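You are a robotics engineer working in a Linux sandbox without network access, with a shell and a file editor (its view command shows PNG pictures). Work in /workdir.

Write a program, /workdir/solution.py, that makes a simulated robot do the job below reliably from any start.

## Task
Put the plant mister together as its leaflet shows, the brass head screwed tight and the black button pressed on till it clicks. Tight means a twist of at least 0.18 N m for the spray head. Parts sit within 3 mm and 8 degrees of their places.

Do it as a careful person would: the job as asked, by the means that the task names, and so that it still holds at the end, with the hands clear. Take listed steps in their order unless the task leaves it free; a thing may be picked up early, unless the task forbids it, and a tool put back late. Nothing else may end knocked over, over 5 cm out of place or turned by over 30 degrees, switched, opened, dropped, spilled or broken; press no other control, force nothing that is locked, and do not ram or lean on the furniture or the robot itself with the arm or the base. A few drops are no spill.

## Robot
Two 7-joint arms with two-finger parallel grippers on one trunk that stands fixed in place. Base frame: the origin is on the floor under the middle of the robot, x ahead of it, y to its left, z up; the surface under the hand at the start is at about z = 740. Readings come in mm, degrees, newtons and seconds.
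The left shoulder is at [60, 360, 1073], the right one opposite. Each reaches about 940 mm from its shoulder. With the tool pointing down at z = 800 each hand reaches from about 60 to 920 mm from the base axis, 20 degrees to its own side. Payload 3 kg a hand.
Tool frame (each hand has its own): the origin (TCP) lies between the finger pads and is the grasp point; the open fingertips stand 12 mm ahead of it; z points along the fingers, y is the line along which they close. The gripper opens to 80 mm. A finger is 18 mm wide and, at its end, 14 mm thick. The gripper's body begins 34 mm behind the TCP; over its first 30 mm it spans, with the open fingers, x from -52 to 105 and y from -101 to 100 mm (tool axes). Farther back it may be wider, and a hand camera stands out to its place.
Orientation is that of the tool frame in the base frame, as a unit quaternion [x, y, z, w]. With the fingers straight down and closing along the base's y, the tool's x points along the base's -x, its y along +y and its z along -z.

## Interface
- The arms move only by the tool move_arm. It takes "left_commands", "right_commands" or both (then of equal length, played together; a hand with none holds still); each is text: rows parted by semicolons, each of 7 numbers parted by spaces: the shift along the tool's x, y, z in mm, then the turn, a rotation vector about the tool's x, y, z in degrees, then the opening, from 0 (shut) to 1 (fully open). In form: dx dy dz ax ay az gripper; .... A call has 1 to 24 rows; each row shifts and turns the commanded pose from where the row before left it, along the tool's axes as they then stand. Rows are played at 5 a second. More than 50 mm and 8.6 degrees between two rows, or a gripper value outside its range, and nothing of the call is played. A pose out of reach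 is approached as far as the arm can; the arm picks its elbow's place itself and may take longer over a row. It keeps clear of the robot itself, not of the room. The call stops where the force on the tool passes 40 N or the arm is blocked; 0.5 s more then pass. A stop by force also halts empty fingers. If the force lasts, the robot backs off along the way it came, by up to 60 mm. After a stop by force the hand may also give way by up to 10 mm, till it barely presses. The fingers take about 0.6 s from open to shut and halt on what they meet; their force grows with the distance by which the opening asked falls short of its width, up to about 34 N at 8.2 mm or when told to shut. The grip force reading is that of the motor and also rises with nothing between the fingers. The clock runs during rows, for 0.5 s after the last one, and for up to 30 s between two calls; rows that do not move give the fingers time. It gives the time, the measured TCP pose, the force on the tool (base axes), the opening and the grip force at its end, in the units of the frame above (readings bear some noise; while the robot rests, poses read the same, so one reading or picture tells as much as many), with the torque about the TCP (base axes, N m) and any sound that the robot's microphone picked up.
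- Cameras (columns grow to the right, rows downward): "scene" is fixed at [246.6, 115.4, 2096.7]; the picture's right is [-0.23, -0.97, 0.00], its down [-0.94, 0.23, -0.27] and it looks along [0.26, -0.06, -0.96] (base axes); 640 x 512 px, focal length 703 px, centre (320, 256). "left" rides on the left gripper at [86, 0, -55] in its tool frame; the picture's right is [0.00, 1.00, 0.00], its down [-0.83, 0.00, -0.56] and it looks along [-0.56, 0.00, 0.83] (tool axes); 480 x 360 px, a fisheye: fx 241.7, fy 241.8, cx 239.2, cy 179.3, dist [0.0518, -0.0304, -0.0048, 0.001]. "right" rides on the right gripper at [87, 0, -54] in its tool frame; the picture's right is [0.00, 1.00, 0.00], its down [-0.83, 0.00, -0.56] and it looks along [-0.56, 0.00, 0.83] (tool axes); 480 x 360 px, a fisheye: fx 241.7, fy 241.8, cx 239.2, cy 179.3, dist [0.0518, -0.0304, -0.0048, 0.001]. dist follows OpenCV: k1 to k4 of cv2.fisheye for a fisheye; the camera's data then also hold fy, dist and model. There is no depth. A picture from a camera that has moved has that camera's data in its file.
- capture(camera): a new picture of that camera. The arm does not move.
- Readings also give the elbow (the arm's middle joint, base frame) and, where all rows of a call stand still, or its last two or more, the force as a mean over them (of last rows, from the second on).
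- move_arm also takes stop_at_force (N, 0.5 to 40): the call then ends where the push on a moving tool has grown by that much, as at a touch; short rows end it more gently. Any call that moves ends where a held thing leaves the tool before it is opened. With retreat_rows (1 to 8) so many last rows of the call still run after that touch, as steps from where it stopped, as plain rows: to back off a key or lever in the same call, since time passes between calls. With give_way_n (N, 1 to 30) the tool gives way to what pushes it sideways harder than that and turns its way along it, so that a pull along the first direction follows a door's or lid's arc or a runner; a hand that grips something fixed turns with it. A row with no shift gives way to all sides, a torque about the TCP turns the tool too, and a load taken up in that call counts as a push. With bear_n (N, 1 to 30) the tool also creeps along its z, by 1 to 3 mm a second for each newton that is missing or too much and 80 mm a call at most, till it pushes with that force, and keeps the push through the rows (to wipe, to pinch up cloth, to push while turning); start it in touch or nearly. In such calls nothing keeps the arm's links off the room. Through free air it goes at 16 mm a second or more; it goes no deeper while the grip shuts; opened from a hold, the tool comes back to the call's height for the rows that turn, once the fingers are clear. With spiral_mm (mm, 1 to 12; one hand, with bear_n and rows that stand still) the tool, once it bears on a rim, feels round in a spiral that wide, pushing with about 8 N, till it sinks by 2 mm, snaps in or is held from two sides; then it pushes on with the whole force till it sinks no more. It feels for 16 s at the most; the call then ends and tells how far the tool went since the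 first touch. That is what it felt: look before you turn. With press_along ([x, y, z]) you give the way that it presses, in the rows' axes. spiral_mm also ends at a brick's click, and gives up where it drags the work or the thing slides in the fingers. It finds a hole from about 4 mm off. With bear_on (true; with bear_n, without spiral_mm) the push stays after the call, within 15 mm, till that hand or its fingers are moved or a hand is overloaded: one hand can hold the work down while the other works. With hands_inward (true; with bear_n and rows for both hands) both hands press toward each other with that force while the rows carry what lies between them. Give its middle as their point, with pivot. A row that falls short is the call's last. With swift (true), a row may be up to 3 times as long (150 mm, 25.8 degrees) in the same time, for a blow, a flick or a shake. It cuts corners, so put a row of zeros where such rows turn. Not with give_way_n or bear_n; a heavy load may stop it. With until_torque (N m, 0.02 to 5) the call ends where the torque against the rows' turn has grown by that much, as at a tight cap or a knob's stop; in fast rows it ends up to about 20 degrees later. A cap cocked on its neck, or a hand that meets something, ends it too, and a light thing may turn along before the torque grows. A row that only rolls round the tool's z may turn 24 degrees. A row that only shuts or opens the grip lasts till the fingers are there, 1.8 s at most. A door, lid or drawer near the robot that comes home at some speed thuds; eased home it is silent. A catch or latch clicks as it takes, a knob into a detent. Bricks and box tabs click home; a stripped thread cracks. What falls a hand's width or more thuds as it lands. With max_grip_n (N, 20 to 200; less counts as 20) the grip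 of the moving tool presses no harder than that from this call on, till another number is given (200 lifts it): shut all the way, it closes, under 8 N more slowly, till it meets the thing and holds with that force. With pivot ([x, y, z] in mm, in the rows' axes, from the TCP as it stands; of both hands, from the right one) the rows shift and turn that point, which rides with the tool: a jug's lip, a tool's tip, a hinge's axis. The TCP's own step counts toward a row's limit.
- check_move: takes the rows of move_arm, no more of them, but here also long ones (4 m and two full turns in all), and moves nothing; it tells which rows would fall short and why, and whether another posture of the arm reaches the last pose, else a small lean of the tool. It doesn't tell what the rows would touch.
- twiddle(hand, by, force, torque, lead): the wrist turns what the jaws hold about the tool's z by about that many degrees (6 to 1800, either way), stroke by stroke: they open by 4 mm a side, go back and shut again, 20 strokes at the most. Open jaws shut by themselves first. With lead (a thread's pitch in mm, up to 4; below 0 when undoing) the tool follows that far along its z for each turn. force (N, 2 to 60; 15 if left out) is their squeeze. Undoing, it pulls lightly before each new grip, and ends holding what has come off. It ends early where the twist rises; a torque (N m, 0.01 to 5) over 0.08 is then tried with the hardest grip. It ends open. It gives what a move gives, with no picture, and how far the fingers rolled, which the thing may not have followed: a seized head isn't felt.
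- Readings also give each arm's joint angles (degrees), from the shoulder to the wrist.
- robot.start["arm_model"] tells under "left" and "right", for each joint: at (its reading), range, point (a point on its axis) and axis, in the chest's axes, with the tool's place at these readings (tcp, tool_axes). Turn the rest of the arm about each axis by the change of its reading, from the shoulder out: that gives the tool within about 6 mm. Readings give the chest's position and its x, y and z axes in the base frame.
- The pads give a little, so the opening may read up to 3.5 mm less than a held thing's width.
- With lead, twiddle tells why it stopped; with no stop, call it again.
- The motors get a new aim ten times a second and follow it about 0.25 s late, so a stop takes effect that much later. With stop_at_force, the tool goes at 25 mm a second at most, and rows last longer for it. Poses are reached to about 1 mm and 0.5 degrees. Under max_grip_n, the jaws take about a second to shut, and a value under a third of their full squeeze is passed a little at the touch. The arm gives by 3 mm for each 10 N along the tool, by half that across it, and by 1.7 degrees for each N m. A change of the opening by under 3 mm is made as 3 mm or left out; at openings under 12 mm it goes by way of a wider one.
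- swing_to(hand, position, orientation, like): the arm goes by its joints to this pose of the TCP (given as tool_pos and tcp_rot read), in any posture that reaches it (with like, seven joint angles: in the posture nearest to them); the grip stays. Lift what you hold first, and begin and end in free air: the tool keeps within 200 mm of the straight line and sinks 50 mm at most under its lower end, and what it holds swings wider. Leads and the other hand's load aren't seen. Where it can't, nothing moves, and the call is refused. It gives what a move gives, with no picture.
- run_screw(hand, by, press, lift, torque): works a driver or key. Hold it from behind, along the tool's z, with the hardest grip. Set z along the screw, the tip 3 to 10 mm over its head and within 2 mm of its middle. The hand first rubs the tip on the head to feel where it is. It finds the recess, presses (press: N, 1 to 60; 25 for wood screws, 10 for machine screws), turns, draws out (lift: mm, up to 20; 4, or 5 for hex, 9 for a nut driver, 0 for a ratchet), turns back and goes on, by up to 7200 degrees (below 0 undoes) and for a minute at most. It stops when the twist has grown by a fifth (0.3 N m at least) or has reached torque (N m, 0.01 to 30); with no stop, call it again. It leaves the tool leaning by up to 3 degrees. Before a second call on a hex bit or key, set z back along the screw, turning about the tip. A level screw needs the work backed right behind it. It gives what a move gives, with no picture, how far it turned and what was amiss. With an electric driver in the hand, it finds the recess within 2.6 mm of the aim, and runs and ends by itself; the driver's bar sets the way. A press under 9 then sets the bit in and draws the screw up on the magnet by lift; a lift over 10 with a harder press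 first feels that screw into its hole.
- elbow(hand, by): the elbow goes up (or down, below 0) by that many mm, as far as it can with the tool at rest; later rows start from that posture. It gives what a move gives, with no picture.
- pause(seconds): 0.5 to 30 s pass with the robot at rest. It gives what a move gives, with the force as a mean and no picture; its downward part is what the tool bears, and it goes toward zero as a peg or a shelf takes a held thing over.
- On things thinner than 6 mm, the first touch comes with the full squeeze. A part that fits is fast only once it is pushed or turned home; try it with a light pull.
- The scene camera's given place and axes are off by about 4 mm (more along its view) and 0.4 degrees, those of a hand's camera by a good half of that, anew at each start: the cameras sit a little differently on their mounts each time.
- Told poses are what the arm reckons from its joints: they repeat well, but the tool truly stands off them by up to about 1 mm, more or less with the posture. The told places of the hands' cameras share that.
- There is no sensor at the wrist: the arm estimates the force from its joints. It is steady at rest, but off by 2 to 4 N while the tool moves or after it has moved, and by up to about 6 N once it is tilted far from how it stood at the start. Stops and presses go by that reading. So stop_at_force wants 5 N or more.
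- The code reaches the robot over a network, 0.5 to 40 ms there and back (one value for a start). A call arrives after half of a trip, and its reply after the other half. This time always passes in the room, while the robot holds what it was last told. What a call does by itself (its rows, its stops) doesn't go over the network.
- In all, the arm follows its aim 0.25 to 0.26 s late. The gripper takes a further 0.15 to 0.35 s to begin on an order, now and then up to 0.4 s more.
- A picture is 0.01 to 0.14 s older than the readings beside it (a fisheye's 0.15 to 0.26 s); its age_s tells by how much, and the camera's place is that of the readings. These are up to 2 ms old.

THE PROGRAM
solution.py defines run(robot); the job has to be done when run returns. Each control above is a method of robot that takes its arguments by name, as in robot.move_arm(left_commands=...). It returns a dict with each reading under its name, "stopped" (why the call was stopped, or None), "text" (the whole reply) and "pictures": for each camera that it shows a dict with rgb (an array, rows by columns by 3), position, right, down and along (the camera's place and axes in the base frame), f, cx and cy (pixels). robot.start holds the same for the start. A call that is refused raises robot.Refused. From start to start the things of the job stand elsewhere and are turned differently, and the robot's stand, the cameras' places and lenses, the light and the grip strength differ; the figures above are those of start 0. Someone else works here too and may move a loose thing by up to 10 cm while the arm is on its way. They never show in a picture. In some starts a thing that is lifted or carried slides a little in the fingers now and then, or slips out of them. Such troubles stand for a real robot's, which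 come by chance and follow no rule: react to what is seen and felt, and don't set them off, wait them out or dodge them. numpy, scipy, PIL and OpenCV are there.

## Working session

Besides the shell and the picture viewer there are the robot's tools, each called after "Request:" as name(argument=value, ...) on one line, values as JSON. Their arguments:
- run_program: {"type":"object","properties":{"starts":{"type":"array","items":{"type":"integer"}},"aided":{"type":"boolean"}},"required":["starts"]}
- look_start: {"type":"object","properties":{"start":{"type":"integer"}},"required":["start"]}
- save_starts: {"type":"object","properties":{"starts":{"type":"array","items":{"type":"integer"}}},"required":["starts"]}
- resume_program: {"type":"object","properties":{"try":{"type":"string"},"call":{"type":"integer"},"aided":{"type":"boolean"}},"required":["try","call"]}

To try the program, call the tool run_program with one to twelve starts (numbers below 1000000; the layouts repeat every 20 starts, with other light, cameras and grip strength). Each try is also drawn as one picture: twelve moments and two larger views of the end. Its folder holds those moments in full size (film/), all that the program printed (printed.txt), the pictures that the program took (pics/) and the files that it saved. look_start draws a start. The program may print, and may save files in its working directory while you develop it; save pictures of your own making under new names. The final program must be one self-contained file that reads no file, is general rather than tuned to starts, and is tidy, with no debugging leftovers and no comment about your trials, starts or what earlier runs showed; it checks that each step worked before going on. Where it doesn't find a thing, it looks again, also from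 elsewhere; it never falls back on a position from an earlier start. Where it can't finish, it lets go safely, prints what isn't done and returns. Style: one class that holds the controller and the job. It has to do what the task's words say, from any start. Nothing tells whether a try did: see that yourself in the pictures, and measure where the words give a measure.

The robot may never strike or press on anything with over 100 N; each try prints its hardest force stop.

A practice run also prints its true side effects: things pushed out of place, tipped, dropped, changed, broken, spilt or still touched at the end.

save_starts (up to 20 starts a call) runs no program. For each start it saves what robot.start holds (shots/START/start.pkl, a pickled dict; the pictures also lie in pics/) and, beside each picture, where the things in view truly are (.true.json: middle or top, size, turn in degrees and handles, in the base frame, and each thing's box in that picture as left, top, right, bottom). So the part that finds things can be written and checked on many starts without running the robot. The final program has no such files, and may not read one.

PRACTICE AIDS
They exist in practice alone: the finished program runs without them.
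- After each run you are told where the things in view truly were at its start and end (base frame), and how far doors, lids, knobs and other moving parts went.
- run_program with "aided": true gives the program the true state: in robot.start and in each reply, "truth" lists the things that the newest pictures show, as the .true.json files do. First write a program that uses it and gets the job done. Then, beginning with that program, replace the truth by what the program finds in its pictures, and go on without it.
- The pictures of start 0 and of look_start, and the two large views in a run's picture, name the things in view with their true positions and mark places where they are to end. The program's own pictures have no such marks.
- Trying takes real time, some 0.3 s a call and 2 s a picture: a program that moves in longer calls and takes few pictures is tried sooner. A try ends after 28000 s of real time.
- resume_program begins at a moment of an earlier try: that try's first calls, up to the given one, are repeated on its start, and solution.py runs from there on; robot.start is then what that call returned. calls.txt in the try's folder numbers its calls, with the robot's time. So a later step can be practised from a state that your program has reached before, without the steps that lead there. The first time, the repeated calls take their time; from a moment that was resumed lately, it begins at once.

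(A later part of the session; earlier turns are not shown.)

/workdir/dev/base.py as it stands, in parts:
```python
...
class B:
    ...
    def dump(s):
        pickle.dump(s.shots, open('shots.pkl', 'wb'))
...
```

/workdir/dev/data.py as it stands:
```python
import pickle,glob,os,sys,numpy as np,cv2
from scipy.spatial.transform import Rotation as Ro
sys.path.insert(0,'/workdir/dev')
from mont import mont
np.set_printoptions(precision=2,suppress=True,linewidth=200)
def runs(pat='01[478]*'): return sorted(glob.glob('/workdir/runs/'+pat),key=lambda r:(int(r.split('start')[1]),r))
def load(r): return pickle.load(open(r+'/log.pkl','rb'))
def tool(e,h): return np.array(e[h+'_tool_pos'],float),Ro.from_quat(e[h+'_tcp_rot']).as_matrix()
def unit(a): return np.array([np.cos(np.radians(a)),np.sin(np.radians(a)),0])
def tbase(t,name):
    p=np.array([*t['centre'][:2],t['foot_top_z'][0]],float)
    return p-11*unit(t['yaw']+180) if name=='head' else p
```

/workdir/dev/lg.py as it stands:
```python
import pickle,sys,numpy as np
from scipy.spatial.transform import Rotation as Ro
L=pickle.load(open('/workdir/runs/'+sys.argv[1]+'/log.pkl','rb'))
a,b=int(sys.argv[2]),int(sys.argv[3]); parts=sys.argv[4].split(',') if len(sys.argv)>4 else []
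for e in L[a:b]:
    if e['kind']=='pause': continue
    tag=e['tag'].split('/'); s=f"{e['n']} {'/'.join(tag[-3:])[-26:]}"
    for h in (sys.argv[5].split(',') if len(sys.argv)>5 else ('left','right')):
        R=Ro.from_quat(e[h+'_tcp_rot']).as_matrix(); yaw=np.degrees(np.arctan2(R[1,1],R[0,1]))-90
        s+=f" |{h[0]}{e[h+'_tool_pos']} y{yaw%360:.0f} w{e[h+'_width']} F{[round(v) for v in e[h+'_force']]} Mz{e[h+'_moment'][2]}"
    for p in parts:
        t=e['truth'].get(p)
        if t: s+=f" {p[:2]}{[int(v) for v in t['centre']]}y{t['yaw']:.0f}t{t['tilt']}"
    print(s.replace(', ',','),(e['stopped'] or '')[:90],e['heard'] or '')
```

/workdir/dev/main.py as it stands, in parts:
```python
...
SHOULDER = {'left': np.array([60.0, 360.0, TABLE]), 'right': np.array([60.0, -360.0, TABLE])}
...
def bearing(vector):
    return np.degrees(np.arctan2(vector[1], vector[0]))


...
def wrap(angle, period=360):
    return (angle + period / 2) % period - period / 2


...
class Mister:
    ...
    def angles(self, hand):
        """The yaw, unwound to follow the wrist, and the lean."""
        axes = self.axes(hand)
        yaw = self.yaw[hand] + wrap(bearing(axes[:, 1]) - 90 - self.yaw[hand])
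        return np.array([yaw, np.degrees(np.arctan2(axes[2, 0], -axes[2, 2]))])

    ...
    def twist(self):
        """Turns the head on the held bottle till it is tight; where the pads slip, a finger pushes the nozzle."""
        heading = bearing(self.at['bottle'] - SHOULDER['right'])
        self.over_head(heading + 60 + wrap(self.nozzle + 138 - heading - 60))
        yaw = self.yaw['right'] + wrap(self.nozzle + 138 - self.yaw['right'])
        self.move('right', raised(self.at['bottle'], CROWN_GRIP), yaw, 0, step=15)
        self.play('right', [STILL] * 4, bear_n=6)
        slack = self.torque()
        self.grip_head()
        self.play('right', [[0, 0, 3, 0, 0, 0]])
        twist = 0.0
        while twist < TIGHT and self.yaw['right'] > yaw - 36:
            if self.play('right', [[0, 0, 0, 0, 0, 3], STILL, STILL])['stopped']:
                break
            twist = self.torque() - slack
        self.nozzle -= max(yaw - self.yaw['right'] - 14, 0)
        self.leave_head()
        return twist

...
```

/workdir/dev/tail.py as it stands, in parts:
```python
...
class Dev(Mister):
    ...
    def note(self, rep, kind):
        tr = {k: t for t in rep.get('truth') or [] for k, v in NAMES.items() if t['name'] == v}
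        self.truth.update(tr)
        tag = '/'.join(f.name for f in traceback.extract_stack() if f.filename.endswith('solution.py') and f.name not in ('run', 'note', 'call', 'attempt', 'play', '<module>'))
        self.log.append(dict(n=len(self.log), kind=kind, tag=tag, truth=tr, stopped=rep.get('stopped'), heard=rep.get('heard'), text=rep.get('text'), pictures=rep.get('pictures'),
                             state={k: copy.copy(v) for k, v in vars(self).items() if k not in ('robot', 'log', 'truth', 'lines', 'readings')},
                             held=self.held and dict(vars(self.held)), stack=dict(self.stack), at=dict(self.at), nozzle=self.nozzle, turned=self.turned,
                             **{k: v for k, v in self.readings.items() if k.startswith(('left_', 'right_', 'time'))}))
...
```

Request:
run_program(starts=[1,2,3,4,5,6,7,9,10,11], aided=true)

```text
start 1: the program ran to its end; ended at 525 s after 384 calls; force stops 0; side effects: none; picture: runs/024_start1/film.png
truly, at the start (base frame, mm): mister bottle middle [600.0, 149.0, 797.0], turned -120.0 degrees; pump barrel middle [724.0, 272.0, 807.0], turned -70.0 degrees; pump spring middle [739.0, 225.0, 788.0], turned -70.0 degrees; pump plunger middle [756.0, 178.0, 793.0], turned -70.0 degrees; spray head middle [722.0, -47.0, 756.0], turned -161.0 degrees; thumb button middle [789.0, -202.0, 748.0], turned -87.0 degrees; corner post middle [587.0, -360.0, 819.0], turned 0.0 degrees; pump parts holder middle [739.0, 225.0, 761.0], turned -70.0 degrees; corner post middle [587.0, -410.0, 819.0], turned -90.0 degrees
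truly, at the end (base frame, mm): mister bottle middle [607.0, 159.0, 797.0], turned -127.0 degrees; pump plunger middle [607.0, 159.0, 881.0], turned -86.0 degrees; spray head middle [618.0, 160.0, 861.0], turned -176.0 degrees; thumb button middle [607.0, 159.0, 911.0], turned -72.0 degrees; corner post middle [587.0, -460.0, 819.0], turned -90.0 degrees; corner post middle [587.0, -510.0, 819.0], turned 180.0 degrees; corner post middle [587.0, -410.0, 819.0], turned -90.0 degrees; corner post middle [587.0, -360.0, 819.0], turned 0.0 degrees; post holder middle [587.0, -435.0, 753.0], turned -90.0 degrees; clear pane middle [737.0, -501.0, 803.0], turned 0.0 degrees; clear pane middle [737.0, -457.0, 803.0], turned 0.0 degrees; clear pane middle [737.0, -413.0, 803.0], turned 0.0 degrees; clear pane middle [737.0, -369.0, 803.0], turned 0.0 degrees
Trying again: the head is 0 mm over its seat and took 0.51 N m.
The mister is put together.

start 2: the program ran to its end; ended at 333 s after 266 calls; force stops 0; side effects: none; picture: runs/024_start2/film.png
truly, at the start (base frame, mm): mister bottle middle [626.0, -205.0, 797.0], turned -109.0 degrees; pump barrel middle [649.0, -22.0, 807.0], turned -86.0 degrees; pump spring middle [651.0, -71.0, 788.0], turned -86.0 degrees; pump plunger middle [654.0, -121.0, 793.0], turned -86.0 degrees; spray head middle [550.0, -299.0, 756.0], turned 178.0 degrees; thumb button middle [561.0, -68.0, 748.0], turned 161.0 degrees; corner post middle [487.0, -510.0, 819.0], turned 0.0 degrees; corner post middle [487.0, -560.0, 819.0], turned -90.0 degrees; pump parts holder middle [651.0, -71.0, 761.0], turned -86.0 degrees; corner post middle [487.0, -610.0, 819.0], turned -90.0 degrees; clear pane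 middle [637.0, -519.0, 803.0], turned 0.0 degrees; post holder middle [487.0, -585.0, 753.0], turned -90.0 degrees; corner post middle [487.0, -660.0, 819.0], turned -180.0 degrees; clear pane middle [637.0, -563.0, 803.0], turned 0.0 degrees; clear pane middle [637.0, -607.0, 803.0], turned 0.0 degrees; pane holder middle [637.0, -585.0, 753.0], turned -90.0 degrees
truly, at the end (base frame, mm): mister bottle middle [527.0, -175.0, 797.0], turned -164.0 degrees; pump plunger middle [528.0, -175.0, 881.0], turned -147.0 degrees; spray head middle [536.0, -181.0, 861.0], turned 149.0 degrees; thumb button middle [528.0, -175.0, 911.0], turned 152.0 degrees; corner post middle [487.0, -510.0, 819.0], turned 0.0 degrees; corner post middle [487.0, -560.0, 819.0], turned -90.0 degrees; corner post middle [487.0, -610.0, 819.0], turned -90.0 degrees; corner post middle [487.0, -660.0, 819.0], turned -180.0 degrees; post holder middle [487.0, -585.0, 753.0], turned -90.0 degrees; clear pane middle [637.0, -519.0, 803.0], turned 0.0 degrees; clear pane middle [637.0, -563.0, 803.0], turned 0.0 degrees; clear pane middle [637.0, -607.0, 803.0], turned 0.0 degrees; clear pane middle [637.0, -651.0, 803.0], turned 0.0 degrees; pane holder middle [637.0, -585.0, 753.0], turned -90.0 degrees
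The mister is put together.

start 3: the program ran to its end; ended at 332 s after 249 calls; force stops 0; side effects: none; picture: runs/024_start3/film.png
truly, at the start (base frame, mm): mister bottle middle [487.0, 132.0, 797.0], turned 14.0 degrees; pump barrel middle [667.0, 137.0, 807.0], turned -105.0 degrees; pump spring middle [653.0, 89.0, 788.0], turned -105.0 degrees; pump plunger middle [640.0, 41.0, 793.0], turned -105.0 degrees; spray head middle [691.0, -55.0, 756.0], turned -86.0 degrees; thumb button middle [650.0, -134.0, 748.0], turned 70.0 degrees; corner post middle [537.0, -360.0, 819.0], turned 0.0 degrees; corner post middle [537.0, -410.0, 819.0], turned -90.0 degrees; clear pane middle [687.0, -369.0, 803.0], turned 0.0 degrees; corner post middle [537.0, -460.0, 819.0], turned -90.0 degrees; pump parts holder middle [653.0, 89.0, 761.0], turned -105.0 degrees; clear pane middle [687.0, -413.0, 803.0], turned 0.0 degrees; post holder middle [537.0, -435.0, 753.0], turned -90.0 degrees; corner post middle [537.0, -510.0, 819.0], turned 180.0 degrees; clear pane middle [687.0, -457.0, 803.0], turned 0.0 degrees; pane holder middle [687.0, -435.0, 753.0], turned -90.0 degrees
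truly, at the end (base frame, mm): mister bottle middle [489.0, 142.0, 797.0], turned -42.0 degrees; pump plunger middle [489.0, 142.0, 881.0], turned -178.0 degrees; spray head middle [499.0, 139.0, 861.0], turned 165.0 degrees; thumb button middle [489.0, 142.0, 911.0], turned 84.0 degrees; corner post middle [537.0, -460.0, 819.0], turned -90.0 degrees; corner post middle [537.0, -510.0, 819.0], turned 180.0 degrees; corner post middle [537.0, -410.0, 819.0], turned -90.0 degrees; corner post middle [537.0, -360.0, 819.0], turned 0.0 degrees; post holder middle [537.0, -435.0, 753.0], turned -90.0 degrees; clear pane middle [687.0, -501.0, 803.0], turned 0.0 degrees; clear pane middle [687.0, -457.0, 803.0], turned 0.0 degrees; clear pane middle [687.0, -413.0, 803.0], turned 0.0 degrees; clear pane middle [687.0, -369.0, 803.0], turned 0.0 degrees; pane holder middle [687.0, -435.0, 753.0], turned -90.0 degrees
The mister is put together.

start 4: the program ran to its end; ended at 361 s after 275 calls; force stops 0; side effects: none; picture: runs/024_start4/film.png
truly, at the start (base frame, mm): mister bottle middle [685.0, 141.0, 797.0], turned -60.0 degrees; pump barrel middle [646.0, 41.0, 807.0], turned -108.0 degrees; pump spring middle [629.0, -5.0, 788.0], turned -108.0 degrees; pump plunger middle [614.0, -53.0, 793.0], turned -108.0 degrees; spray head middle [668.0, -158.0, 756.0], turned 61.0 degrees; thumb button middle [447.0, -66.0, 748.0], turned 96.0 degrees; pump parts holder middle [629.0, -5.0, 761.0], turned -108.0 degrees; corner post middle [487.0, -460.0, 819.0], turned 0.0 degrees; clear pane middle [637.0, -469.0, 803.0], turned 0.0 degrees; mister leaflet middle [886.0, -29.0, 873.0], turned -92.0 degrees; corner post middle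 [487.0, -510.0, 819.0], turned -90.0 degrees; clear pane middle [637.0, -513.0, 803.0], turned 0.0 degrees
truly, at the end (base frame, mm): mister bottle middle [555.0, 158.0, 797.0], turned 123.0 degrees; pump plunger middle [555.0, 158.0, 881.0], turned 80.0 degrees; spray head middle [566.0, 160.0, 861.0], turned -169.0 degrees; thumb button middle [555.0, 158.0, 911.0], turned 109.0 degrees; corner post middle [487.0, -460.0, 819.0], turned 0.0 degrees; corner post middle [487.0, -510.0, 819.0], turned -90.0 degrees; corner post middle [487.0, -560.0, 819.0], turned -90.0 degrees; corner post middle [487.0, -610.0, 819.0], turned -180.0 degrees; post holder middle [487.0, -535.0, 753.0], turned -90.0 degrees; clear pane middle [637.0, -469.0, 803.0], turned 0.0 degrees; clear pane middle [637.0, -513.0, 803.0], turned 0.0 degrees; clear pane middle [637.0, -557.0, 803.0], turned 0.0 degrees; clear pane middle [637.0, -601.0, 803.0], turned 0.0 degrees; pane holder middle [637.0, -535.0, 753.0], turned -90.0 degrees
The mister is put together.

start 5: the program ran to its end; ended at 495 s after 375 calls; force stops 0; side effects: none; picture: runs/024_start5/film.png
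truly, at the start (base frame, mm): mister bottle middle [473.0, 183.0, 797.0], turned -9.0 degrees; pump barrel middle [639.0, 121.0, 807.0], turned -86.0 degrees; pump spring middle [641.0, 72.0, 788.0], turned -86.0 degrees; pump plunger middle [645.0, 22.0, 793.0], turned -86.0 degrees; spray head middle [484.0, 13.0, 756.0], turned 171.0 degrees; thumb button middle [558.0, -37.0, 748.0], turned 146.0 degrees; pump parts holder middle [641.0, 72.0, 761.0], turned -86.0 degrees; corner post middle [487.0, -360.0, 819.0], turned 0.0 degrees; clear pane middle [637.0, -369.0, 803.0], turned 0.0 degrees; corner post middle [487.0, -410.0, 819.0], turned -90.0 degrees; clear pane middle [637.0, -413.0, 803.0], turned 0.0 degrees; mister leaflet middle [892.0, 45.0, 873.0], turned -79.0 degrees; corner post middle [487.0, -460.0, 819.0], turned -90.0 degrees; clear pane middle [637.0, -457.0, 803.0], turned 0.0 degrees
truly, at the end (base frame, mm): mister bottle middle [522.0, 191.0, 797.0], turned 16.0 degrees; pump plunger middle [522.0, 192.0, 881.0], turned -64.0 degrees; spray head middle [533.0, 192.0, 861.0], turned -174.0 degrees; thumb button middle [522.0, 192.0, 911.0], turned 139.0 degrees; corner post middle [487.0, -460.0, 819.0], turned -90.0 degrees; corner post middle [487.0, -510.0, 819.0], turned -180.0 degrees; corner post middle [487.0, -410.0, 819.0], turned -90.0 degrees; corner post middle [487.0, -360.0, 819.0], turned 0.0 degrees; post holder middle [487.0, -435.0, 753.0], turned -90.0 degrees; clear pane middle [637.0, -501.0, 803.0], turned 0.0 degrees; clear pane middle [637.0, -457.0, 803.0], turned 0.0 degrees; clear pane middle [637.0, -413.0, 803.0], turned 0.0 degrees; clear pane middle [637.0, -369.0, 803.0], turned 0.0 degrees;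 pane holder middle [637.0, -435.0, 753.0], turned -90.0 degrees
Trying again: the head is 1 mm over its seat and took 0.37 N m.
The mister is put together.

start 6: the program ran to its end; ended at 583 s after 433 calls; force stops 0; side effects: none; picture: runs/024_start6/film.png
truly, at the start (base frame, mm): mister bottle middle [500.0, -18.0, 797.0], turned 111.0 degrees; pump barrel middle [648.0, 117.0, 807.0], turned -113.0 degrees; pump spring middle [628.0, 72.0, 788.0], turned -113.0 degrees; pump plunger middle [608.0, 26.0, 793.0], turned -113.0 degrees; spray head middle [534.0, -124.0, 756.0], turned -167.0 degrees; thumb button middle [593.0, -258.0, 748.0], turned 31.0 degrees; clear pane middle [637.0, -469.0, 803.0], turned 0.0 degrees; corner post middle [487.0, -460.0, 819.0], turned 0.0 degrees; pump parts holder middle [628.0, 72.0, 761.0], turned -113.0 degrees; clear pane middle [637.0, -513.0, 803.0], turned 0.0 degrees; corner post middle [487.0, -510.0, 819.0], turned -90.0 degrees; mister leaflet middle [896.0, -92.0, 873.0], turned -82.0 degrees; clear pane middle [637.0, -557.0, 803.0], turned 0.0 degrees; corner post middle [487.0, -560.0, 819.0], turned -90.0 degrees; pane holder middle [637.0, -535.0, 753.0], turned -90.0 degrees; clear pane middle [637.0, -601.0, 803.0], turned 0.0 degrees
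truly, at the end (base frame, mm): mister bottle middle [499.0, -7.0, 797.0], turned 136.0 degrees; pump plunger middle [499.0, -7.0, 881.0], turned -121.0 degrees; spray head middle [510.0, -7.0, 861.0], turned 177.0 degrees; thumb button middle [499.0, -7.0, 911.0], turned 49.0 degrees; corner post middle [487.0, -460.0, 819.0], turned 0.0 degrees; corner post middle [487.0, -510.0, 819.0], turned -90.0 degrees; corner post middle [487.0, -560.0, 819.0], turned -90.0 degrees; corner post middle [487.0, -610.0, 819.0], turned -180.0 degrees; post holder middle [487.0, -535.0, 753.0], turned -90.0 degrees; clear pane middle [637.0, -469.0, 803.0], turned 0.0 degrees; clear pane middle [637.0, -513.0, 803.0], turned 0.0 degrees; clear pane middle [637.0, -557.0, 803.0], turned 0.0 degrees; clear pane middle [637.0, -601.0, 803.0], turned 0.0 degrees; pane holder middle [637.0, -535.0, 753.0], turned -90.0 degrees
Trying again: the head is 1 mm over its seat and took 0.34 N m.
Trying again: the head is 2 mm over its seat and took 0.15 N m.
The mister is put together.

start 7: the program ran to its end; ended at 412 s after 328 calls; force stops 0; side effects: none; picture: runs/024_start7/film.png
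truly, at the start (base frame, mm): mister bottle middle [598.0, -101.0, 797.0], turned 15.0 degrees; pump barrel middle [519.0, 89.0, 807.0], turned -67.0 degrees; pump spring middle [536.0, 43.0, 788.0], turned -67.0 degrees; pump plunger middle [555.0, -3.0, 793.0], turned -67.0 degrees; spray head middle [640.0, -324.0, 756.0], turned 3.0 degrees; thumb button middle [711.0, -131.0, 748.0], turned -47.0 degrees; corner post middle [487.0, -460.0, 819.0], turned 0.0 degrees; corner post middle [487.0, -510.0, 819.0], turned -90.0 degrees; clear pane middle [637.0, -469.0, 803.0], turned 0.0 degrees; clear pane middle [637.0, -513.0, 803.0], turned 0.0 degrees; corner post middle [487.0, -560.0, 819.0], turned -90.0 degrees; clear pane middle [637.0, -557.0, 803.0], turned 0.0 degrees; post holder middle [487.0, -535.0, 753.0], turned -90.0 degrees; corner post middle [487.0, -610.0, 819.0], turned -180.0 degrees; pane holder middle [637.0, -535.0, 753.0], turned -90.0 degrees; clear pane middle [637.0, -601.0, 803.0], turned 0.0 degrees
truly, at the end (base frame, mm): mister bottle middle [540.0, -158.0, 797.0], turned 168.0 degrees; pump plunger middle [540.0, -158.0, 881.0], turned 78.0 degrees; spray head middle [550.0, -161.0, 861.0], turned 161.0 degrees; thumb button middle [540.0, -158.0, 911.0], turned -44.0 degrees; corner post middle [487.0, -460.0, 819.0], turned 0.0 degrees; corner post middle [487.0, -510.0, 819.0], turned -90.0 degrees; corner post middle [487.0, -560.0, 819.0], turned -90.0 degrees; corner post middle [487.0, -610.0, 819.0], turned -180.0 degrees; post holder middle [487.0, -535.0, 753.0], turned -90.0 degrees; clear pane middle [637.0, -469.0, 803.0], turned 0.0 degrees; clear pane middle [637.0, -513.0, 803.0], turned 0.0 degrees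; clear pane middle [637.0, -557.0, 803.0], turned 0.0 degrees; clear pane middle [637.0, -601.0, 803.0], turned 0.0 degrees; pane holder middle [637.0, -535.0, 753.0], turned -90.0 degrees
The mister is put together.

start 9: the program ran to its end; ended at 459 s after 351 calls; force stops 0; side effects: none; picture: runs/024_start9/film.png
truly, at the start (base frame, mm): mister bottle middle [654.0, -205.0, 797.0], turned -36.0 degrees; pump barrel middle [507.0, 82.0, 807.0], turned -114.0 degrees; pump spring middle [486.0, 37.0, 788.0], turned -114.0 degrees; pump plunger middle [466.0, -8.0, 793.0], turned -114.0 degrees; spray head middle [594.0, -298.0, 756.0], turned -28.0 degrees; thumb button middle [614.0, 7.0, 748.0], turned -119.0 degrees; corner post middle [487.0, -460.0, 819.0], turned 0.0 degrees; corner post middle [487.0, -510.0, 819.0], turned -90.0 degrees; corner post middle [487.0, -560.0, 819.0], turned -90.0 degrees; clear pane middle [637.0, -469.0, 803.0], turned 0.0 degrees; clear pane middle [637.0, -513.0, 803.0], turned 0.0 degrees; corner post middle [487.0, -610.0, 819.0], turned -180.0 degrees; clear pane middle [637.0, -557.0, 803.0], turned 0.0 degrees; clear pane middle [637.0, -601.0, 803.0], turned 0.0 degrees; post holder middle [487.0, -535.0, 753.0], turned -90.0 degrees; pane holder middle [637.0, -535.0, 753.0], turned -90.0 degrees
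truly, at the end (base frame, mm): mister bottle middle [587.0, -134.0, 797.0], turned 155.0 degrees; pump plunger middle [588.0, -134.0, 881.0], turned 59.0 degrees; spray head middle [597.0, -139.0, 861.0], turned 153.0 degrees; thumb button middle [588.0, -134.0, 911.0], turned -126.0 degrees; corner post middle [487.0, -460.0, 819.0], turned 0.0 degrees; corner post middle [487.0, -510.0, 819.0], turned -90.0 degrees; corner post middle [487.0, -560.0, 819.0], turned -90.0 degrees; corner post middle [487.0, -610.0, 819.0], turned -180.0 degrees; post holder middle [487.0, -535.0, 753.0], turned -90.0 degrees; clear pane middle [637.0, -469.0, 803.0], turned 0.0 degrees; clear pane middle [637.0, -513.0, 803.0], turned 0.0 degrees; clear pane middle [637.0, -557.0, 803.0], turned 0.0 degrees; clear pane middle [637.0, -601.0, 803.0], turned 0.0 degrees; pane holder middle [637.0, -535.0, 753.0], turned -90.0 degrees
Trying again: the head is 0 mm over its seat and took 0.43 N m.
The mister is put together.

start 10: the program ran to its end; ended at 614 s after 458 calls; force stops 0; side effects: none; picture: runs/024_start10/film.png
truly, at the start (base frame, mm): mister bottle middle [670.0, 92.0, 797.0], turned 178.0 degrees; pump barrel middle [593.0, 268.0, 807.0], turned -64.0 degrees; pump spring middle [614.0, 223.0, 788.0], turned -64.0 degrees; pump plunger middle [636.0, 178.0, 793.0], turned -64.0 degrees; spray head middle [733.0, -164.0, 756.0], turned 79.0 degrees; thumb button middle [756.0, -10.0, 748.0], turned -79.0 degrees; corner post middle [587.0, -310.0, 819.0], turned 0.0 degrees; corner post middle [587.0, -360.0, 819.0], turned -90.0 degrees; corner post middle [587.0, -410.0, 819.0], turned -90.0 degrees; clear pane middle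 [737.0, -319.0, 803.0], turned 0.0 degrees; post holder middle [587.0, -385.0, 753.0], turned -90.0 degrees; corner post middle [587.0, -460.0, 819.0], turned 180.0 degrees; clear pane middle [737.0, -363.0, 803.0], turned 0.0 degrees; clear pane middle [737.0, -407.0, 803.0], turned 0.0 degrees; pump parts holder middle [614.0, 223.0, 761.0], turned -64.0 degrees; pane holder middle [737.0, -385.0, 753.0], turned -90.0 degrees
truly, at the end (base frame, mm): mister bottle middle [624.0, 33.0, 797.0], turned -21.0 degrees; pump plunger middle [624.0, 33.0, 881.0], turned 96.0 degrees; spray head middle [635.0, 32.0, 861.0], turned 175.0 degrees; thumb button middle [624.0, 33.0, 911.0], turned -73.0 degrees; corner post middle [587.0, -460.0, 819.0], turned 180.0 degrees; corner post middle [587.0, -410.0, 819.0], turned -90.0 degrees; corner post middle [587.0, -360.0, 819.0], turned -90.0 degrees; corner post middle [587.0, -310.0, 819.0], turned 0.0 degrees; post holder middle [587.0, -385.0, 753.0], turned -90.0 degrees; clear pane middle [737.0, -451.0, 803.0], turned 0.0 degrees; clear pane middle [737.0, -407.0, 803.0], turned 0.0 degrees; clear pane middle [737.0, -363.0, 803.0], turned 0.0 degrees
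Trying again: the head is 2 mm over its seat and took 0.44 N m.
Trying again: the head is 2 mm over its seat and took 0.41 N m.
The mister is put together.

start 11: the program ran to its end; ended at 346 s after 265 calls; force stops 0; side effects: none; picture: runs/024_start11/film.png
truly, at the start (base frame, mm): mister bottle middle [547.0, -19.0, 797.0], turned 141.0 degrees; pump barrel middle [578.0, 205.0, 807.0], turned -69.0 degrees; pump spring middle [594.0, 158.0, 788.0], turned -69.0 degrees; pump plunger middle [612.0, 111.0, 793.0], turned -69.0 degrees; spray head middle [633.0, -123.0, 756.0], turned -65.0 degrees; thumb button middle [683.0, -38.0, 748.0], turned 54.0 degrees; corner post middle [487.0, -410.0, 819.0], turned 0.0 degrees; pump parts holder middle [594.0, 158.0, 761.0], turned -69.0 degrees; clear pane middle [637.0, -419.0, 803.0], turned 0.0 degrees; corner post middle [487.0, -460.0, 819.0], turned -90.0 degrees; clear pane middle [637.0, -463.0, 803.0], turned 0.0 degrees; corner post middle [487.0, -510.0, 819.0], turned -90.0 degrees; clear pane middle [637.0, -507.0, 803.0], turned 0.0 degrees; post holder middle [487.0, -485.0, 753.0], turned -90.0 degrees; pane holder middle [637.0, -485.0, 753.0], turned -90.0 degrees; corner post middle [487.0, -560.0, 819.0], turned 180.0 degrees
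truly, at the end (base frame, mm): mister bottle middle [550.0, -11.0, 797.0], turned -75.0 degrees; pump plunger middle [550.0, -11.0, 881.0], turned 63.0 degrees; spray head middle [561.0, -15.0, 861.0], turned 161.0 degrees; thumb button middle [550.0, -11.0, 911.0], turned 49.0 degrees; corner post middle [487.0, -460.0, 819.0], turned -90.0 degrees; corner post middle [487.0, -510.0, 819.0], turned -90.0 degrees; corner post middle [487.0, -410.0, 819.0], turned 0.0 degrees; corner post middle [487.0, -560.0, 819.0], turned 180.0 degrees; post holder middle [487.0, -485.0, 753.0], turned -90.0 degrees; clear pane middle [637.0, -463.0, 803.0], turned 0.0 degrees; clear pane middle [637.0, -507.0, 803.0], turned 0.0 degrees; clear pane middle [637.0, -419.0, 803.0], turned 0.0 degrees; clear pane middle [637.0, -551.0, 803.0], turned 0.0 degrees; pane holder middle [637.0, -485.0, 753.0], turned -90.0 degrees
The mister is put together.
```

```bash
cd /workdir; grep -h -E "twist|END" runs/024_*/dev.txt | sed 's/np.float64//g' | cut -c1-200 | grep twist; cat > dev/t10.py <<'E'
from t5 import *
for r in runs(sys.argv[1]):
    L=load(r); cur=[]
    for i,e in enumerate(L):
        if e['tag'].endswith('twist/twist') and e['right_width']<40:
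            t,R=tool(e,'right'); tr=e['truth']
            noz=M.wrap(tr['head']['yaw']+180-M.bearing(R[:,0]))
            cur.append(f"{noz:.0f}/{(e['right_moment'][2]-e['left_moment'][2])/2:.2f}"); last=e
        elif cur:
            print(r[14:],i,'z',last['right_tool_pos'][2],'w',last['right_width'],'off',(tool(last,'right')[1].T@(tbase(last['truth']['head'],'head')-tool(last,'right')[0]))[:2].round(1),*cur); cur=[]
E
cd dev; python t10.py '024*'
```

```text
244 twist 0.51 calls 25 head went 8.0 grip 43.3 h 105.0
327 twist 0.56 calls 19 head went 2.0 grip 43.5 h 105.0
251 twist 0.44 calls 24 head went 9.0 grip 33.5 h 105.0
339 twist 0.41 calls 25 head went 2.0 grip 32.8 h 104.0
423 twist 0.65 calls 20 head went 1.0 grip 33.4 h 105.0
228 twist 0.63 calls 20 head went 8.0 grip 40.7 h 105.0
231 twist 0.61 calls 21 head went 9.0 grip 36.5 h 105.0
215 twist 0.57 calls 23 head went 10.0 grip 44.3 h 105.0
241 twist 0.59 calls 21 head went 6.0 grip 38.0 h 105.0
257 twist 0.37 calls 25 head went 8.0 grip 40.5 h 105.0
340 twist 0.63 calls 20 head went 1.0 grip 40.0 h 105.0
231 twist 0.34 calls 25 head went 7.0 grip 21.6 h 105.0
317 twist 0.15 calls 25 head went 2.0 grip 21.2 h 104.0
399 twist 0.62 calls 20 head went 0.0 grip 21.6 h 105.0
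246 twist 0.57 calls 20 head went 7.0 grip 41.6 h 105.0
237 twist 0.43 calls 25 head went 9.0 grip 33.1 h 105.0
317 twist 0.58 calls 19 head went 2.0 grip 33.4 h 105.0
024_start1 243 z 879.2 w 31.0 off [ 6.1 -0. ] 42/-0.10 42/0.17 44/0.17 48/0.14 51/0.10 53/0.18 56/0.12 58/0.19 60/0.23 62/0.28 62/0.38 66/0.46 69/0.37 71/0.48
024_start1 326 z 879.4 w 30.0 off [4.5 0.6] 42/-0.23 43/0.08 46/0.05 49/0.02 52/0.11 55/0.21 57/0.21 60/0.31 62/0.36
024_start2 230 z 878.0 w 31.1 off [ 4.5 -0.3] 44/0.04 43/0.31 44/0.35 48/0.26 50/0.32 53/0.32 55/0.42 57/0.48 59/0.35 61/0.52 63/0.65
024_start3 214 z 878.6 w 30.7 off [ 4.2 -0.5] 43/-0.15 44/0.07 43/0.21 46/0.29 48/0.22 51/0.29 53/0.35 56/0.34 58/0.33 60/0.39 61/0.41 62/0.48
024_start4 240 z 880.3 w 30.4 off [5.5 0.5] 43/-0.01 44/0.09 46/0.12 49/0.11 53/0.23 55/0.21 57/0.32 59/0.38 61/0.46 63/0.51
024_start5 256 z 881.4 w 29.9 off [6.  0.2] 43/0.22 43/0.41 46/0.27 49/0.37 52/0.34 53/0.38 56/0.42 57/0.51 60/0.52 62/0.54 63/0.72 66/0.64 69/0.50 71/0.57
024_start5 339 z 879.5 w 30.6 off [4.6 0.8] 43/0.07 46/0.26 49/0.30 51/0.41 54/0.43 56/0.46 59/0.49 62/0.58 64/0.68
024_start6 230 z 878.0 w 32.4 off [7.6 0.2] 44/0.10 46/0.17 48/0.16 51/0.22 52/0.28 55/0.30 57/0.29 59/0.35 61/0.47 63/0.36 66/0.46 69/0.49 71/0.47 74/0.48
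024_start6 316 z 878.3 w 32.0 off [8.6 0.2] 43/-0.02 46/0.12 49/0.00 51/0.16 54/0.23 57/0.24 59/0.28 62/0.27 64/0.34 67/0.34 70/0.24 73/0.19 76/0.24 78/0.20
024_start6 398 z 877.6 w 32.0 off [ 4.2 -0.1] 44/0.06 46/0.27 49/0.37 52/0.23 55/0.25 58/0.28 60/0.30 63/0.41 65/0.54
024_start7 245 z 879.0 w 30.5 off [4.7 0.5] 42/-0.10 42/0.04 42/0.23 45/0.15 47/0.07 50/0.04 53/0.15 56/0.14 58/0.29 60/0.40
024_start9 236 z 878.3 w 31.9 off [6.8 0.3] 43/-0.01 43/0.24 45/0.28 47/0.32 49/0.40 51/0.45 54/0.41 56/0.33 59/0.45 62/0.52 64/0.56 66/0.57 69/0.49 72/0.46
024_start9 316 z 878.5 w 31.3 off [ 4.5 -0.1] 43/0.00 44/0.28 47/0.28 50/0.29 53/0.39 56/0.36 59/0.43 61/0.52 64/0.62
024_start10 250 z 879.5 w 31.2 off [ 6.8 -0.3] 43/0.01 43/0.14 46/0.17 48/0.15 51/0.15 54/0.21 55/0.19 58/0.29 59/0.30 61/0.48 63/0.53 66/0.49 68/0.44 71/0.43
024_start10 338 z 879.1 w 31.5 off [8.1 0.5] 42/-0.18 43/-0.06 46/0.03 49/0.07 52/0.15 55/0.24 58/0.25 60/0.31 62/0.26 65/0.36 68/0.33 71/0.21 74/0.24 77/0.27
024_start10 422 z 878.4 w 31.3 off [4.2 0.5] 44/-0.02 46/0.15 48/0.12 51/0.13 54/0.18 57/0.27 60/0.40 62/0.40 65/0.50
024_start11 227 z 879.1 w 30.7 off [ 4.1 -0.1] 44/-0.10 44/0.07 45/0.19 48/0.21 51/0.18 53/0.29 56/0.25 58/0.38 59/0.41 61/0.52
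```

```bash
cd /workdir && cat > dev/t11.py <<'E'
from t5 import *
L=load('/workdir/runs/'+sys.argv[1])
for e in L[int(sys.argv[2]):int(sys.argv[3])]:
    t,R=tool(e,'right'); tr=e['truth']; tl,Rl=tool(e,'left')
    print(e['n'],e['tag'][-18:],'noz',round(M.wrap(tr['head']['yaw']+180-M.bearing(R[:,0]))),'z',t[2],'w',e['right_width'],'head',(R.T@(tbase(tr['head'],'head')-t))[:2].round(1),'tilt',tr['bottle']['tilt'],'F',(R.T@e['right_force']).round(0),'FL',(R.T@e['left_force']).round(0),'M',e['right_moment'][2],e['left_moment'][2],'botL',(Rl.T@(np.array(tr['bottle']['centre'])-tl)).round(0))
E
cd dev; python t11.py 024_start6 297 318; python t11.py 023_start0 2 20
```

```text
297 ead/over_head/look noz 43 z 929.9 w 60.1 head [-0.4  1.4] tilt 0 F [-2. -0. -2.] FL [-0. -1.  1.] M -0.11 -0.2 botL [11. -1. 14.]
298 ead/over_head/look noz 43 z 929.9 w 60.1 head [-0.4  1.4] tilt 0 F [-2. -0. -2.] FL [-0. -1.  1.] M -0.11 -0.2 botL [11. -1. 14.]
299 t/twist/move/glide noz 43 z 880.2 w 60.1 head [-0.1 -0.2] tilt 0 F [-1.  0. -2.] FL [-1.  1.  0.] M -0.02 -0.03 botL [11. -1. 14.]
300 screw/twist/twist noz 43 z 877.3 w 60.1 head [-0.   0.4] tilt 0 F [-1.  0. -5.] FL [-0.  1.  1.] M 0.04 -0.04 botL [11. -1. 14.]
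301 ist/grip_head/jaws noz 43 z 877.0 w 32.4 head [ 0.  -0.4] tilt 0 F [-0.  1. -5.] FL [0. 1. 0.] M -0.04 0.02 botL [11. -1. 14.]
302 screw/twist/twist noz 43 z 877.0 w 32.4 head [ 0.  -0.3] tilt 0 F [ -0.   3. -11.] FL [ 1.  0. -0.] M -0.03 0.01 botL [11. -1. 14.]
303 screw/twist/twist noz 46 z 877.2 w 32.0 head [-0.3 -0.1] tilt 0 F [  1.   5. -11.] FL [-1. -1. -0.] M 0.1 -0.13 botL [10. -1. 13.]
304 screw/twist/twist noz 49 z 877.6 w 32.0 head [-0.6 -0.2] tilt 0 F [  0.   5. -11.] FL [-1. -1. -0.] M -0.14 -0.15 botL [10. -1. 13.]
305 screw/twist/twist noz 51 z 877.7 w 32.0 head [-0.2 -0.2] tilt 0 F [ -1.   5. -10.] FL [-0. -1. -0.] M 0.18 -0.15 botL [11. -1. 14.]
306 screw/twist/twist noz 54 z 877.5 w 32.0 head [ 0.7 -0.2] tilt 0 F [ -2.   5. -13.] FL [-0. -1.  0.] M 0.28 -0.18 botL [11. -1. 14.]
307 screw/twist/twist noz 57 z 877.6 w 31.6 head [1.4 0.1] tilt 0 F [ -3.   4. -11.] FL [-0. -1. -0.] M 0.27 -0.21 botL [10. -1. 13.]
308 screw/twist/twist noz 59 z 877.6 w 31.6 head [ 3.3 -0.6] tilt 0 F [ -5.   3. -12.] FL [ 0. -1.  0.] M 0.28 -0.28 botL [10. -1. 13.]
309 screw/twist/twist noz 62 z 877.8 w 31.6 head [ 4.4 -0.6] tilt 1 F [ -6.   2. -12.] FL [ 1. -2.  1.] M 0.19 -0.35 botL [10. -2. 14.]
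310 screw/twist/twist noz 64 z 877.9 w 32.0 head [ 4.4 -0.9] tilt 1 F [ -5.   2. -10.] FL [ 0. -2.  1.] M 0.23 -0.44 botL [10. -2. 14.]
311 screw/twist/twist noz 67 z 877.9 w 32.0 head [ 5.3 -0.4] tilt 1 F [ -6.   3. -12.] FL [ 1. -2.  2.] M 0.25 -0.44 botL [10. -1. 13.]
312 screw/twist/twist noz 70 z 877.9 w 32.4 head [ 6.  -0.3] tilt 1 F [ -5.   3. -12.] FL [-0. -1.  2.] M 0.12 -0.36 botL [10. -1. 13.]
313 screw/twist/twist noz 73 z 878.0 w 32.4 head [ 6.5 -0.4] tilt 1 F [ -6.   2. -12.] FL [ 0. -1.  2.] M 0.02 -0.36 botL [10. -1. 14.]
314 screw/twist/twist noz 76 z 878.3 w 32.4 head [ 8.  -0.4] tilt 2 F [ -8.   1. -11.] FL [ 2. -1.  0.] M 0.11 -0.37 botL [11. -0. 13.]
315 screw/twist/twist noz 78 z 878.3 w 32.0 head [8.6 0.2] tilt 2 F [ -6.   0. -11.] FL [5. 0. 1.] M 0.21 -0.18 botL [11. -1. 14.]
316 st/leave_head/jaws noz 78 z 878.3 w 59.7 head [ 6.8 -0.7] tilt 2 F [-1.  0. -1.] FL [2. 1. 1.] M -0.17 -0.25 botL [10. -1. 14.]
317 ve_head/move/glide noz 80 z 927.4 w 59.7 head [ 1.8 -1.6] tilt 1 F [-2.  1.  0.] FL [2. 1. 1.] M -0.06 -0.12 botL [11. -1. 13.]Traceback (most recent call last):
  File "/workdir/dev/t11.py", line 2, in <module>
    L=load('/workdir/runs/'+sys.argv[1])
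  File "/workdir/dev/data.py", line 7, in load
    def load(r): return pickle.load(open(r+'/log.pkl','rb'))
                                    ~~~~^^^^^^^^^^^^^^^^^^^
FileNotFoundError: [Errno 2] No such file or directory: '/workdir/runs/023_start0/log.pkl'
```

```bash
cd /workdir
cat > mkres.sh <<'E'
#!/bin/sh
cat /workdir/dev/main.py /workdir/dev/tail.py > /workdir/solution.py
cat >> /workdir/solution.py <<F

def run(robot):
    job = Dev.__new__(Dev); e = pickle.load(open('/workdir/runs/$1/log.pkl', 'rb'))[$2]
    vars(job).update(e['state']); job.robot = robot; job.log = []; job.lines = []; job.truth = dict(e['truth'])
    job.readings = {k: v for k, v in e.items() if k.startswith(('left_', 'right_'))}; job.readings.update(robot.start)
    for h in SHOULDER: job.yaw[h] = job.angles(h)[0]
    job.note(robot.start, 'start')
    try:
        exec('''$3''', globals(), dict(job=job))
    finally:
        pickle.dump(job.log, open('log.pkl', 'wb'))
        open('dev.txt', 'w').write('\n'.join(job.lines) + '\n')
F
E
chmod +x mkres.sh; sed -i "s/self.play('right', \[\[0, 0, 3, 0, 0, 0\]\])/self.play('right', [[0, 0, 6, 0, 0, 0]])/" dev/main.py; python dev/lg.py 024_start6 204 216 bottle right | cut -c1-100; ./mkres.sh 024_start6 206 'print(job.twist())'
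```

```text
204 hold_bottle/move/glide |r[379.0,-479.6,1051.1] y0 w59.7 F[1,1,0] Mz-0.14 bo[505,-11,797]y117t0  
205 hold_bottle/move/glide |r[379.0,-479.6,1051.0] y0 w59.7 F[1,0,0] Mz-0.14 bo[505,-11,797]y117t0  
206 ld_bottle/hold_bottle/jaws |r[379.1,-479.7,1051.0] y0 w59.7 F[1,1,0] Mz-0.14 bo[504,-12,798]y117
207 travel/move/glide |r[507.0,-11.7,1010.1] y126 w59.7 F[-1,0,0] Mz0.05 bo[504,-12,798]y117t0  
208 travel/move/glide |r[504.9,-12.0,1010.0] y126 w59.7 F[-1,0,1] Mz0.04 bo[504,-12,798]y117t0  
209 travel/move/glide |r[506.1,-12.2,929.6] y126 w59.7 F[-2,0,1] Mz0.03 bo[504,-12,798]y117t0  
210 over_head/move/glide |r[503.8,-11.0,929.9] y126 w59.7 F[-2,0,1] Mz0.08 bo[504,-12,798]y117t0  
212 over_head/over_head/look |r[503.9,-11.0,929.8] y126 w59.7 F[-2,0,1] Mz0.09 bo[504,-12,798]y117t0
213 twist/move/glide |r[503.3,-11.9,880.3] y124 w59.7 F[0,0,2] Mz0.07 bo[504,-12,798]y117t0  
214 screw/twist/twist |r[504.2,-11.7,877.1] y124 w59.7 F[2,0,5] Mz0.02 bo[504,-12,797]y117t0  
215 twist/grip_head/jaws |r[503.9,-11.9,877.1] y124 w32.4 F[0,-1,7] Mz-0.03 bo[504,-12,798]y117t0  
```

Request:
resume_program(try="024_start6", call=206, aided=true)

```text
start 6: the program ran to its end; ended at 296 s after 25 calls; force stops 0; side effects: mister bottle is still touched; picture: runs/025_start6/film.png
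truly, at the start (base frame, mm): mister bottle middle [500.0, -18.0, 797.0], turned 111.0 degrees; pump barrel middle [648.0, 117.0, 807.0], turned -113.0 degrees; pump spring middle [628.0, 72.0, 788.0], turned -113.0 degrees; pump plunger middle [608.0, 26.0, 793.0], turned -113.0 degrees; spray head middle [534.0, -124.0, 756.0], turned -167.0 degrees; thumb button middle [593.0, -258.0, 748.0], turned 31.0 degrees; clear pane middle [637.0, -469.0, 803.0], turned 0.0 degrees; corner post middle [487.0, -460.0, 819.0], turned 0.0 degrees; pump parts holder middle [628.0, 72.0, 761.0], turned -113.0 degrees; clear pane middle [637.0, -513.0, 803.0], turned 0.0 degrees; corner post middle [487.0, -510.0, 819.0], turned -90.0 degrees; mister leaflet middle [896.0, -92.0, 873.0], turned -82.0 degrees; clear pane middle [637.0, -557.0, 803.0], turned 0.0 degrees; corner post middle [487.0, -560.0, 819.0], turned -90.0 degrees; pane holder middle [637.0, -535.0, 753.0], turned -90.0 degrees; clear pane middle [637.0, -601.0, 803.0], turned 0.0 degrees
truly, at the end (base frame, mm): mister bottle middle [504.0, -12.0, 798.0], turned 117.0 degrees; pump barrel middle [504.0, -12.0, 811.0], turned -115.0 degrees; pump spring middle [504.0, -12.0, 834.0], turned -146.0 degrees; pump plunger middle [504.0, -12.0, 881.0], turned -137.0 degrees; spray head middle [514.0, -16.0, 861.0], turned 160.0 degrees; thumb button middle [593.0, -258.0, 748.0], turned 31.0 degrees; pump parts holder middle [628.0, 72.0, 761.0], turned -113.0 degrees; mister leaflet middle [896.0, -92.0, 873.0], turned -82.0 degrees
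0.355
```

```bash
cd /workdir/dev; python t11.py 025_start6 8 30
```

```text
8 twist/twist noz 44 z 876.8 w 59.7 head [ 0.9 -0.1] tilt 0 F [ 0. -2. -7.] FL [-0. -0.  2.] M 0.12 -0.13 botL [11. -1. 15.]
9 ist/grip_head/jaws noz 44 z 876.9 w 32.4 head [ 0.9 -0.5] tilt 0 F [ 1.  2. -8.] FL [ 0. -1.  1.] M 0.18 -0.03 botL [10. -1. 15.]
10 twist/twist noz 44 z 876.9 w 32.4 head [ 1.  -0.4] tilt 0 F [  1.   5. -21.] FL [ 1. -2.  1.] M 0.17 -0.03 botL [10. -1. 15.]
11 twist/twist noz 46 z 876.9 w 32.4 head [ 0.7 -0.3] tilt 0 F [  2.   6. -22.] FL [ 0. -2.  3.] M 0.13 -0.08 botL [10. -1. 14.]
12 twist/twist noz 49 z 876.8 w 32.4 head [ 0.3 -0.3] tilt 0 F [  1.   4. -20.] FL [-0. -2.  3.] M 0.09 -0.08 botL [11. -1. 15.]
13 twist/twist noz 52 z 876.8 w 32.0 head [ 0.5 -0.4] tilt 0 F [  2.   4. -21.] FL [-1. -3.  3.] M 0.17 -0.13 botL [11. -1. 15.]
14 twist/twist noz 54 z 876.8 w 32.0 head [ 0.9 -0.3] tilt 0 F [ -0.   4. -21.] FL [-1. -3.  3.] M 0.13 -0.12 botL [11. -1. 15.]
15 twist/twist noz 57 z 877.0 w 32.0 head [ 1.4 -0.6] tilt 0 F [ -2.   4. -20.] FL [-1. -2.  3.] M 0.18 -0.13 botL [11. -1. 15.]
16 twist/twist noz 59 z 876.9 w 32.0 head [ 3.3 -0.3] tilt 0 F [ -2.   4. -21.] FL [-1. -3.  3.] M 0.07 -0.18 botL [11. -1. 15.]
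17 twist/twist noz 60 z 877.0 w 32.0 head [ 3.2 -0.6] tilt 0 F [ -3.   3. -21.] FL [-1. -3.  3.] M 0.31 -0.23 botL [11. -1. 15.]
18 twist/twist noz 61 z 877.0 w 32.0 head [ 3.5 -0.6] tilt 0 F [ -2.   4. -19.] FL [-1. -3.  3.] M 0.37 -0.35 botL [11. -1. 15.]
19 twist/twist noz 63 z 877.1 w 32.0 head [ 4.7 -0.4] tilt 0 F [ -5.   5. -19.] FL [-1. -3.  3.] M 0.26 -0.41 botL [11. -1. 15.]
20 twist/twist noz 65 z 877.1 w 32.4 head [4.7 0.4] tilt 0 F [ -5.   3. -18.] FL [-1. -1.  3.] M 0.33 -0.46 botL [11. -1. 15.]
21 twist/twist noz 68 z 877.1 w 32.4 head [5.5 0.5] tilt 0 F [ -6.   3. -17.] FL [-1. -1.  3.] M 0.58 -0.49 botL [11. -1. 15.]
22 twist/twist noz 70 z 877.3 w 32.4 head [6.2 0. ] tilt 0 F [ -5.   2. -17.] FL [-0. -1.  3.] M 0.32 -0.52 botL [10. -1. 15.]
23 twist/twist noz 73 z 877.4 w 32.8 head [ 6.6 -0. ] tilt 0 F [ -7.   0. -18.] FL [ 1. -1.  3.] M 0.36 -0.6 botL [10. -1. 14.]
24 st/leave_head/jaws noz 74 z 877.3 w 60.1 head [5.9 0.6] tilt 0 F [-0. -0. -2.] FL [ 0.  2. -0.] M -0.07 -0.09 botL [10. -1. 14.]
25 ve_head/move/glide noz 75 z 923.1 w 60.1 head [ 1.6 -1.3] tilt 0 F [-1. -0.  1.] FL [-0.  1.  2.] M 0.01 -0.09 botL [10. -1. 14.]
```

```bash
cd /workdir && cat > dev/t10.py <<'E'
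from t5 import *
for r in runs(sys.argv[1]):
    L=load(r); cur=[]
    for i,e in enumerate(L):
        if e['tag'].endswith('twist/twist') and e['right_width']<40:
            if not cur: base=[x['left_moment'][2] for x in L[i-6:i-1] if x['kind']!='capture']; first=e
            cur.append(np.mean(base)-e['left_moment'][2]); last=e
        elif cur:
            rel=lambda x:x['truth']['head']['yaw']-x['truth']['bottle']['yaw']
            print(r[14:],i,'g',round(last['right_gripper_force']),'went',M.wrap(rel(first)-rel(L[i+1])),'tilt',last['truth']['bottle']['tilt'],'sd',np.std(base).round(2),'after',round(np.mean(base)-L[i+1]['left_moment'][2],2),' '.join(f'{v*100:.0f}' for v in cur)); cur=[]
E
cd dev; python t10.py '02[45]*'
```

```text
024_start1 243 g 40 went 8.0 tilt 1 sd 0.02 after 0.09 2 30 36 33 29 36 35 42 50 54 62 67 65 67
024_start1 326 g 43 went 2.0 tilt 0 sd 0.0 after 0.06 -8 22 31 29 40 47 49 57 69
024_start2 230 g 36 went 9.0 tilt 1 sd 0.01 after 0.04 5 28 32 26 34 38 36 46 32 48 57
024_start3 214 g 43 went 10.0 tilt 0 sd 0.01 after 0.01 -3 22 32 36 26 34 38 38 44 52 53 60
024_start4 240 g 33 went 6.0 tilt 0 sd 0.01 after 0.08 7 21 18 13 23 23 32 42 44 47
024_start5 256 g 40 went 8.0 tilt 1 sd 0.05 after -0.1 8 22 8 12 12 25 25 32 34 36 46 32 30 30
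024_start5 339 g 34 went 1.0 tilt 0 sd 0.02 after 0.13 4 31 21 35 39 37 42 47 61
024_start6 230 g 21 went 7.0 tilt 2 sd 0.01 after -0.12 -3 3 4 5 11 11 17 21 26 23 39 35 43 48
024_start6 316 g 21 went 2.0 tilt 2 sd 0.07 after 0.01 -12 2 4 4 7 10 17 24 33 33 25 25 26 7
024_start6 398 g 21 went 0.0 tilt 1 sd 0.01 after 0.22 12 30 28 38 36 41 51 46 48
025_start6 24 g 21 went 8.0 tilt 0 sd 0.01 after -0.04 -10 -5 -5 0 -1 0 5 10 22 28 33 36 39 47
024_start7 245 g 40 went 7.0 tilt 0 sd 0.05 after 0.02 5 22 36 34 26 24 30 30 38 48
024_start9 236 g 33 went 9.0 tilt 2 sd 0.01 after -0.04 -11 24 24 27 35 38 39 28 40 45 52 50 42 43
024_start9 316 g 33 went 2.0 tilt 1 sd 0.01 after -0.01 -6 26 26 26 34 30 38 44 48
024_start10 250 g 33 went 9.0 tilt 1 sd 0.0 after 0.08 6 22 40 44 46 50 52 62 64 70 80 68 64 62
024_start10 338 g 31 went 2.0 tilt 2 sd 0.01 after 0.25 -0 16 28 30 34 39 40 46 50 54 58 42 47 47
024_start10 422 g 33 went 1.0 tilt 1 sd 0.02 after 0.21 2 29 31 29 41 43 51 59 67
024_start11 227 g 40 went 8.0 tilt 0 sd 0.01 after 0.16 12 34 41 39 43 51 54 60 70 65
```

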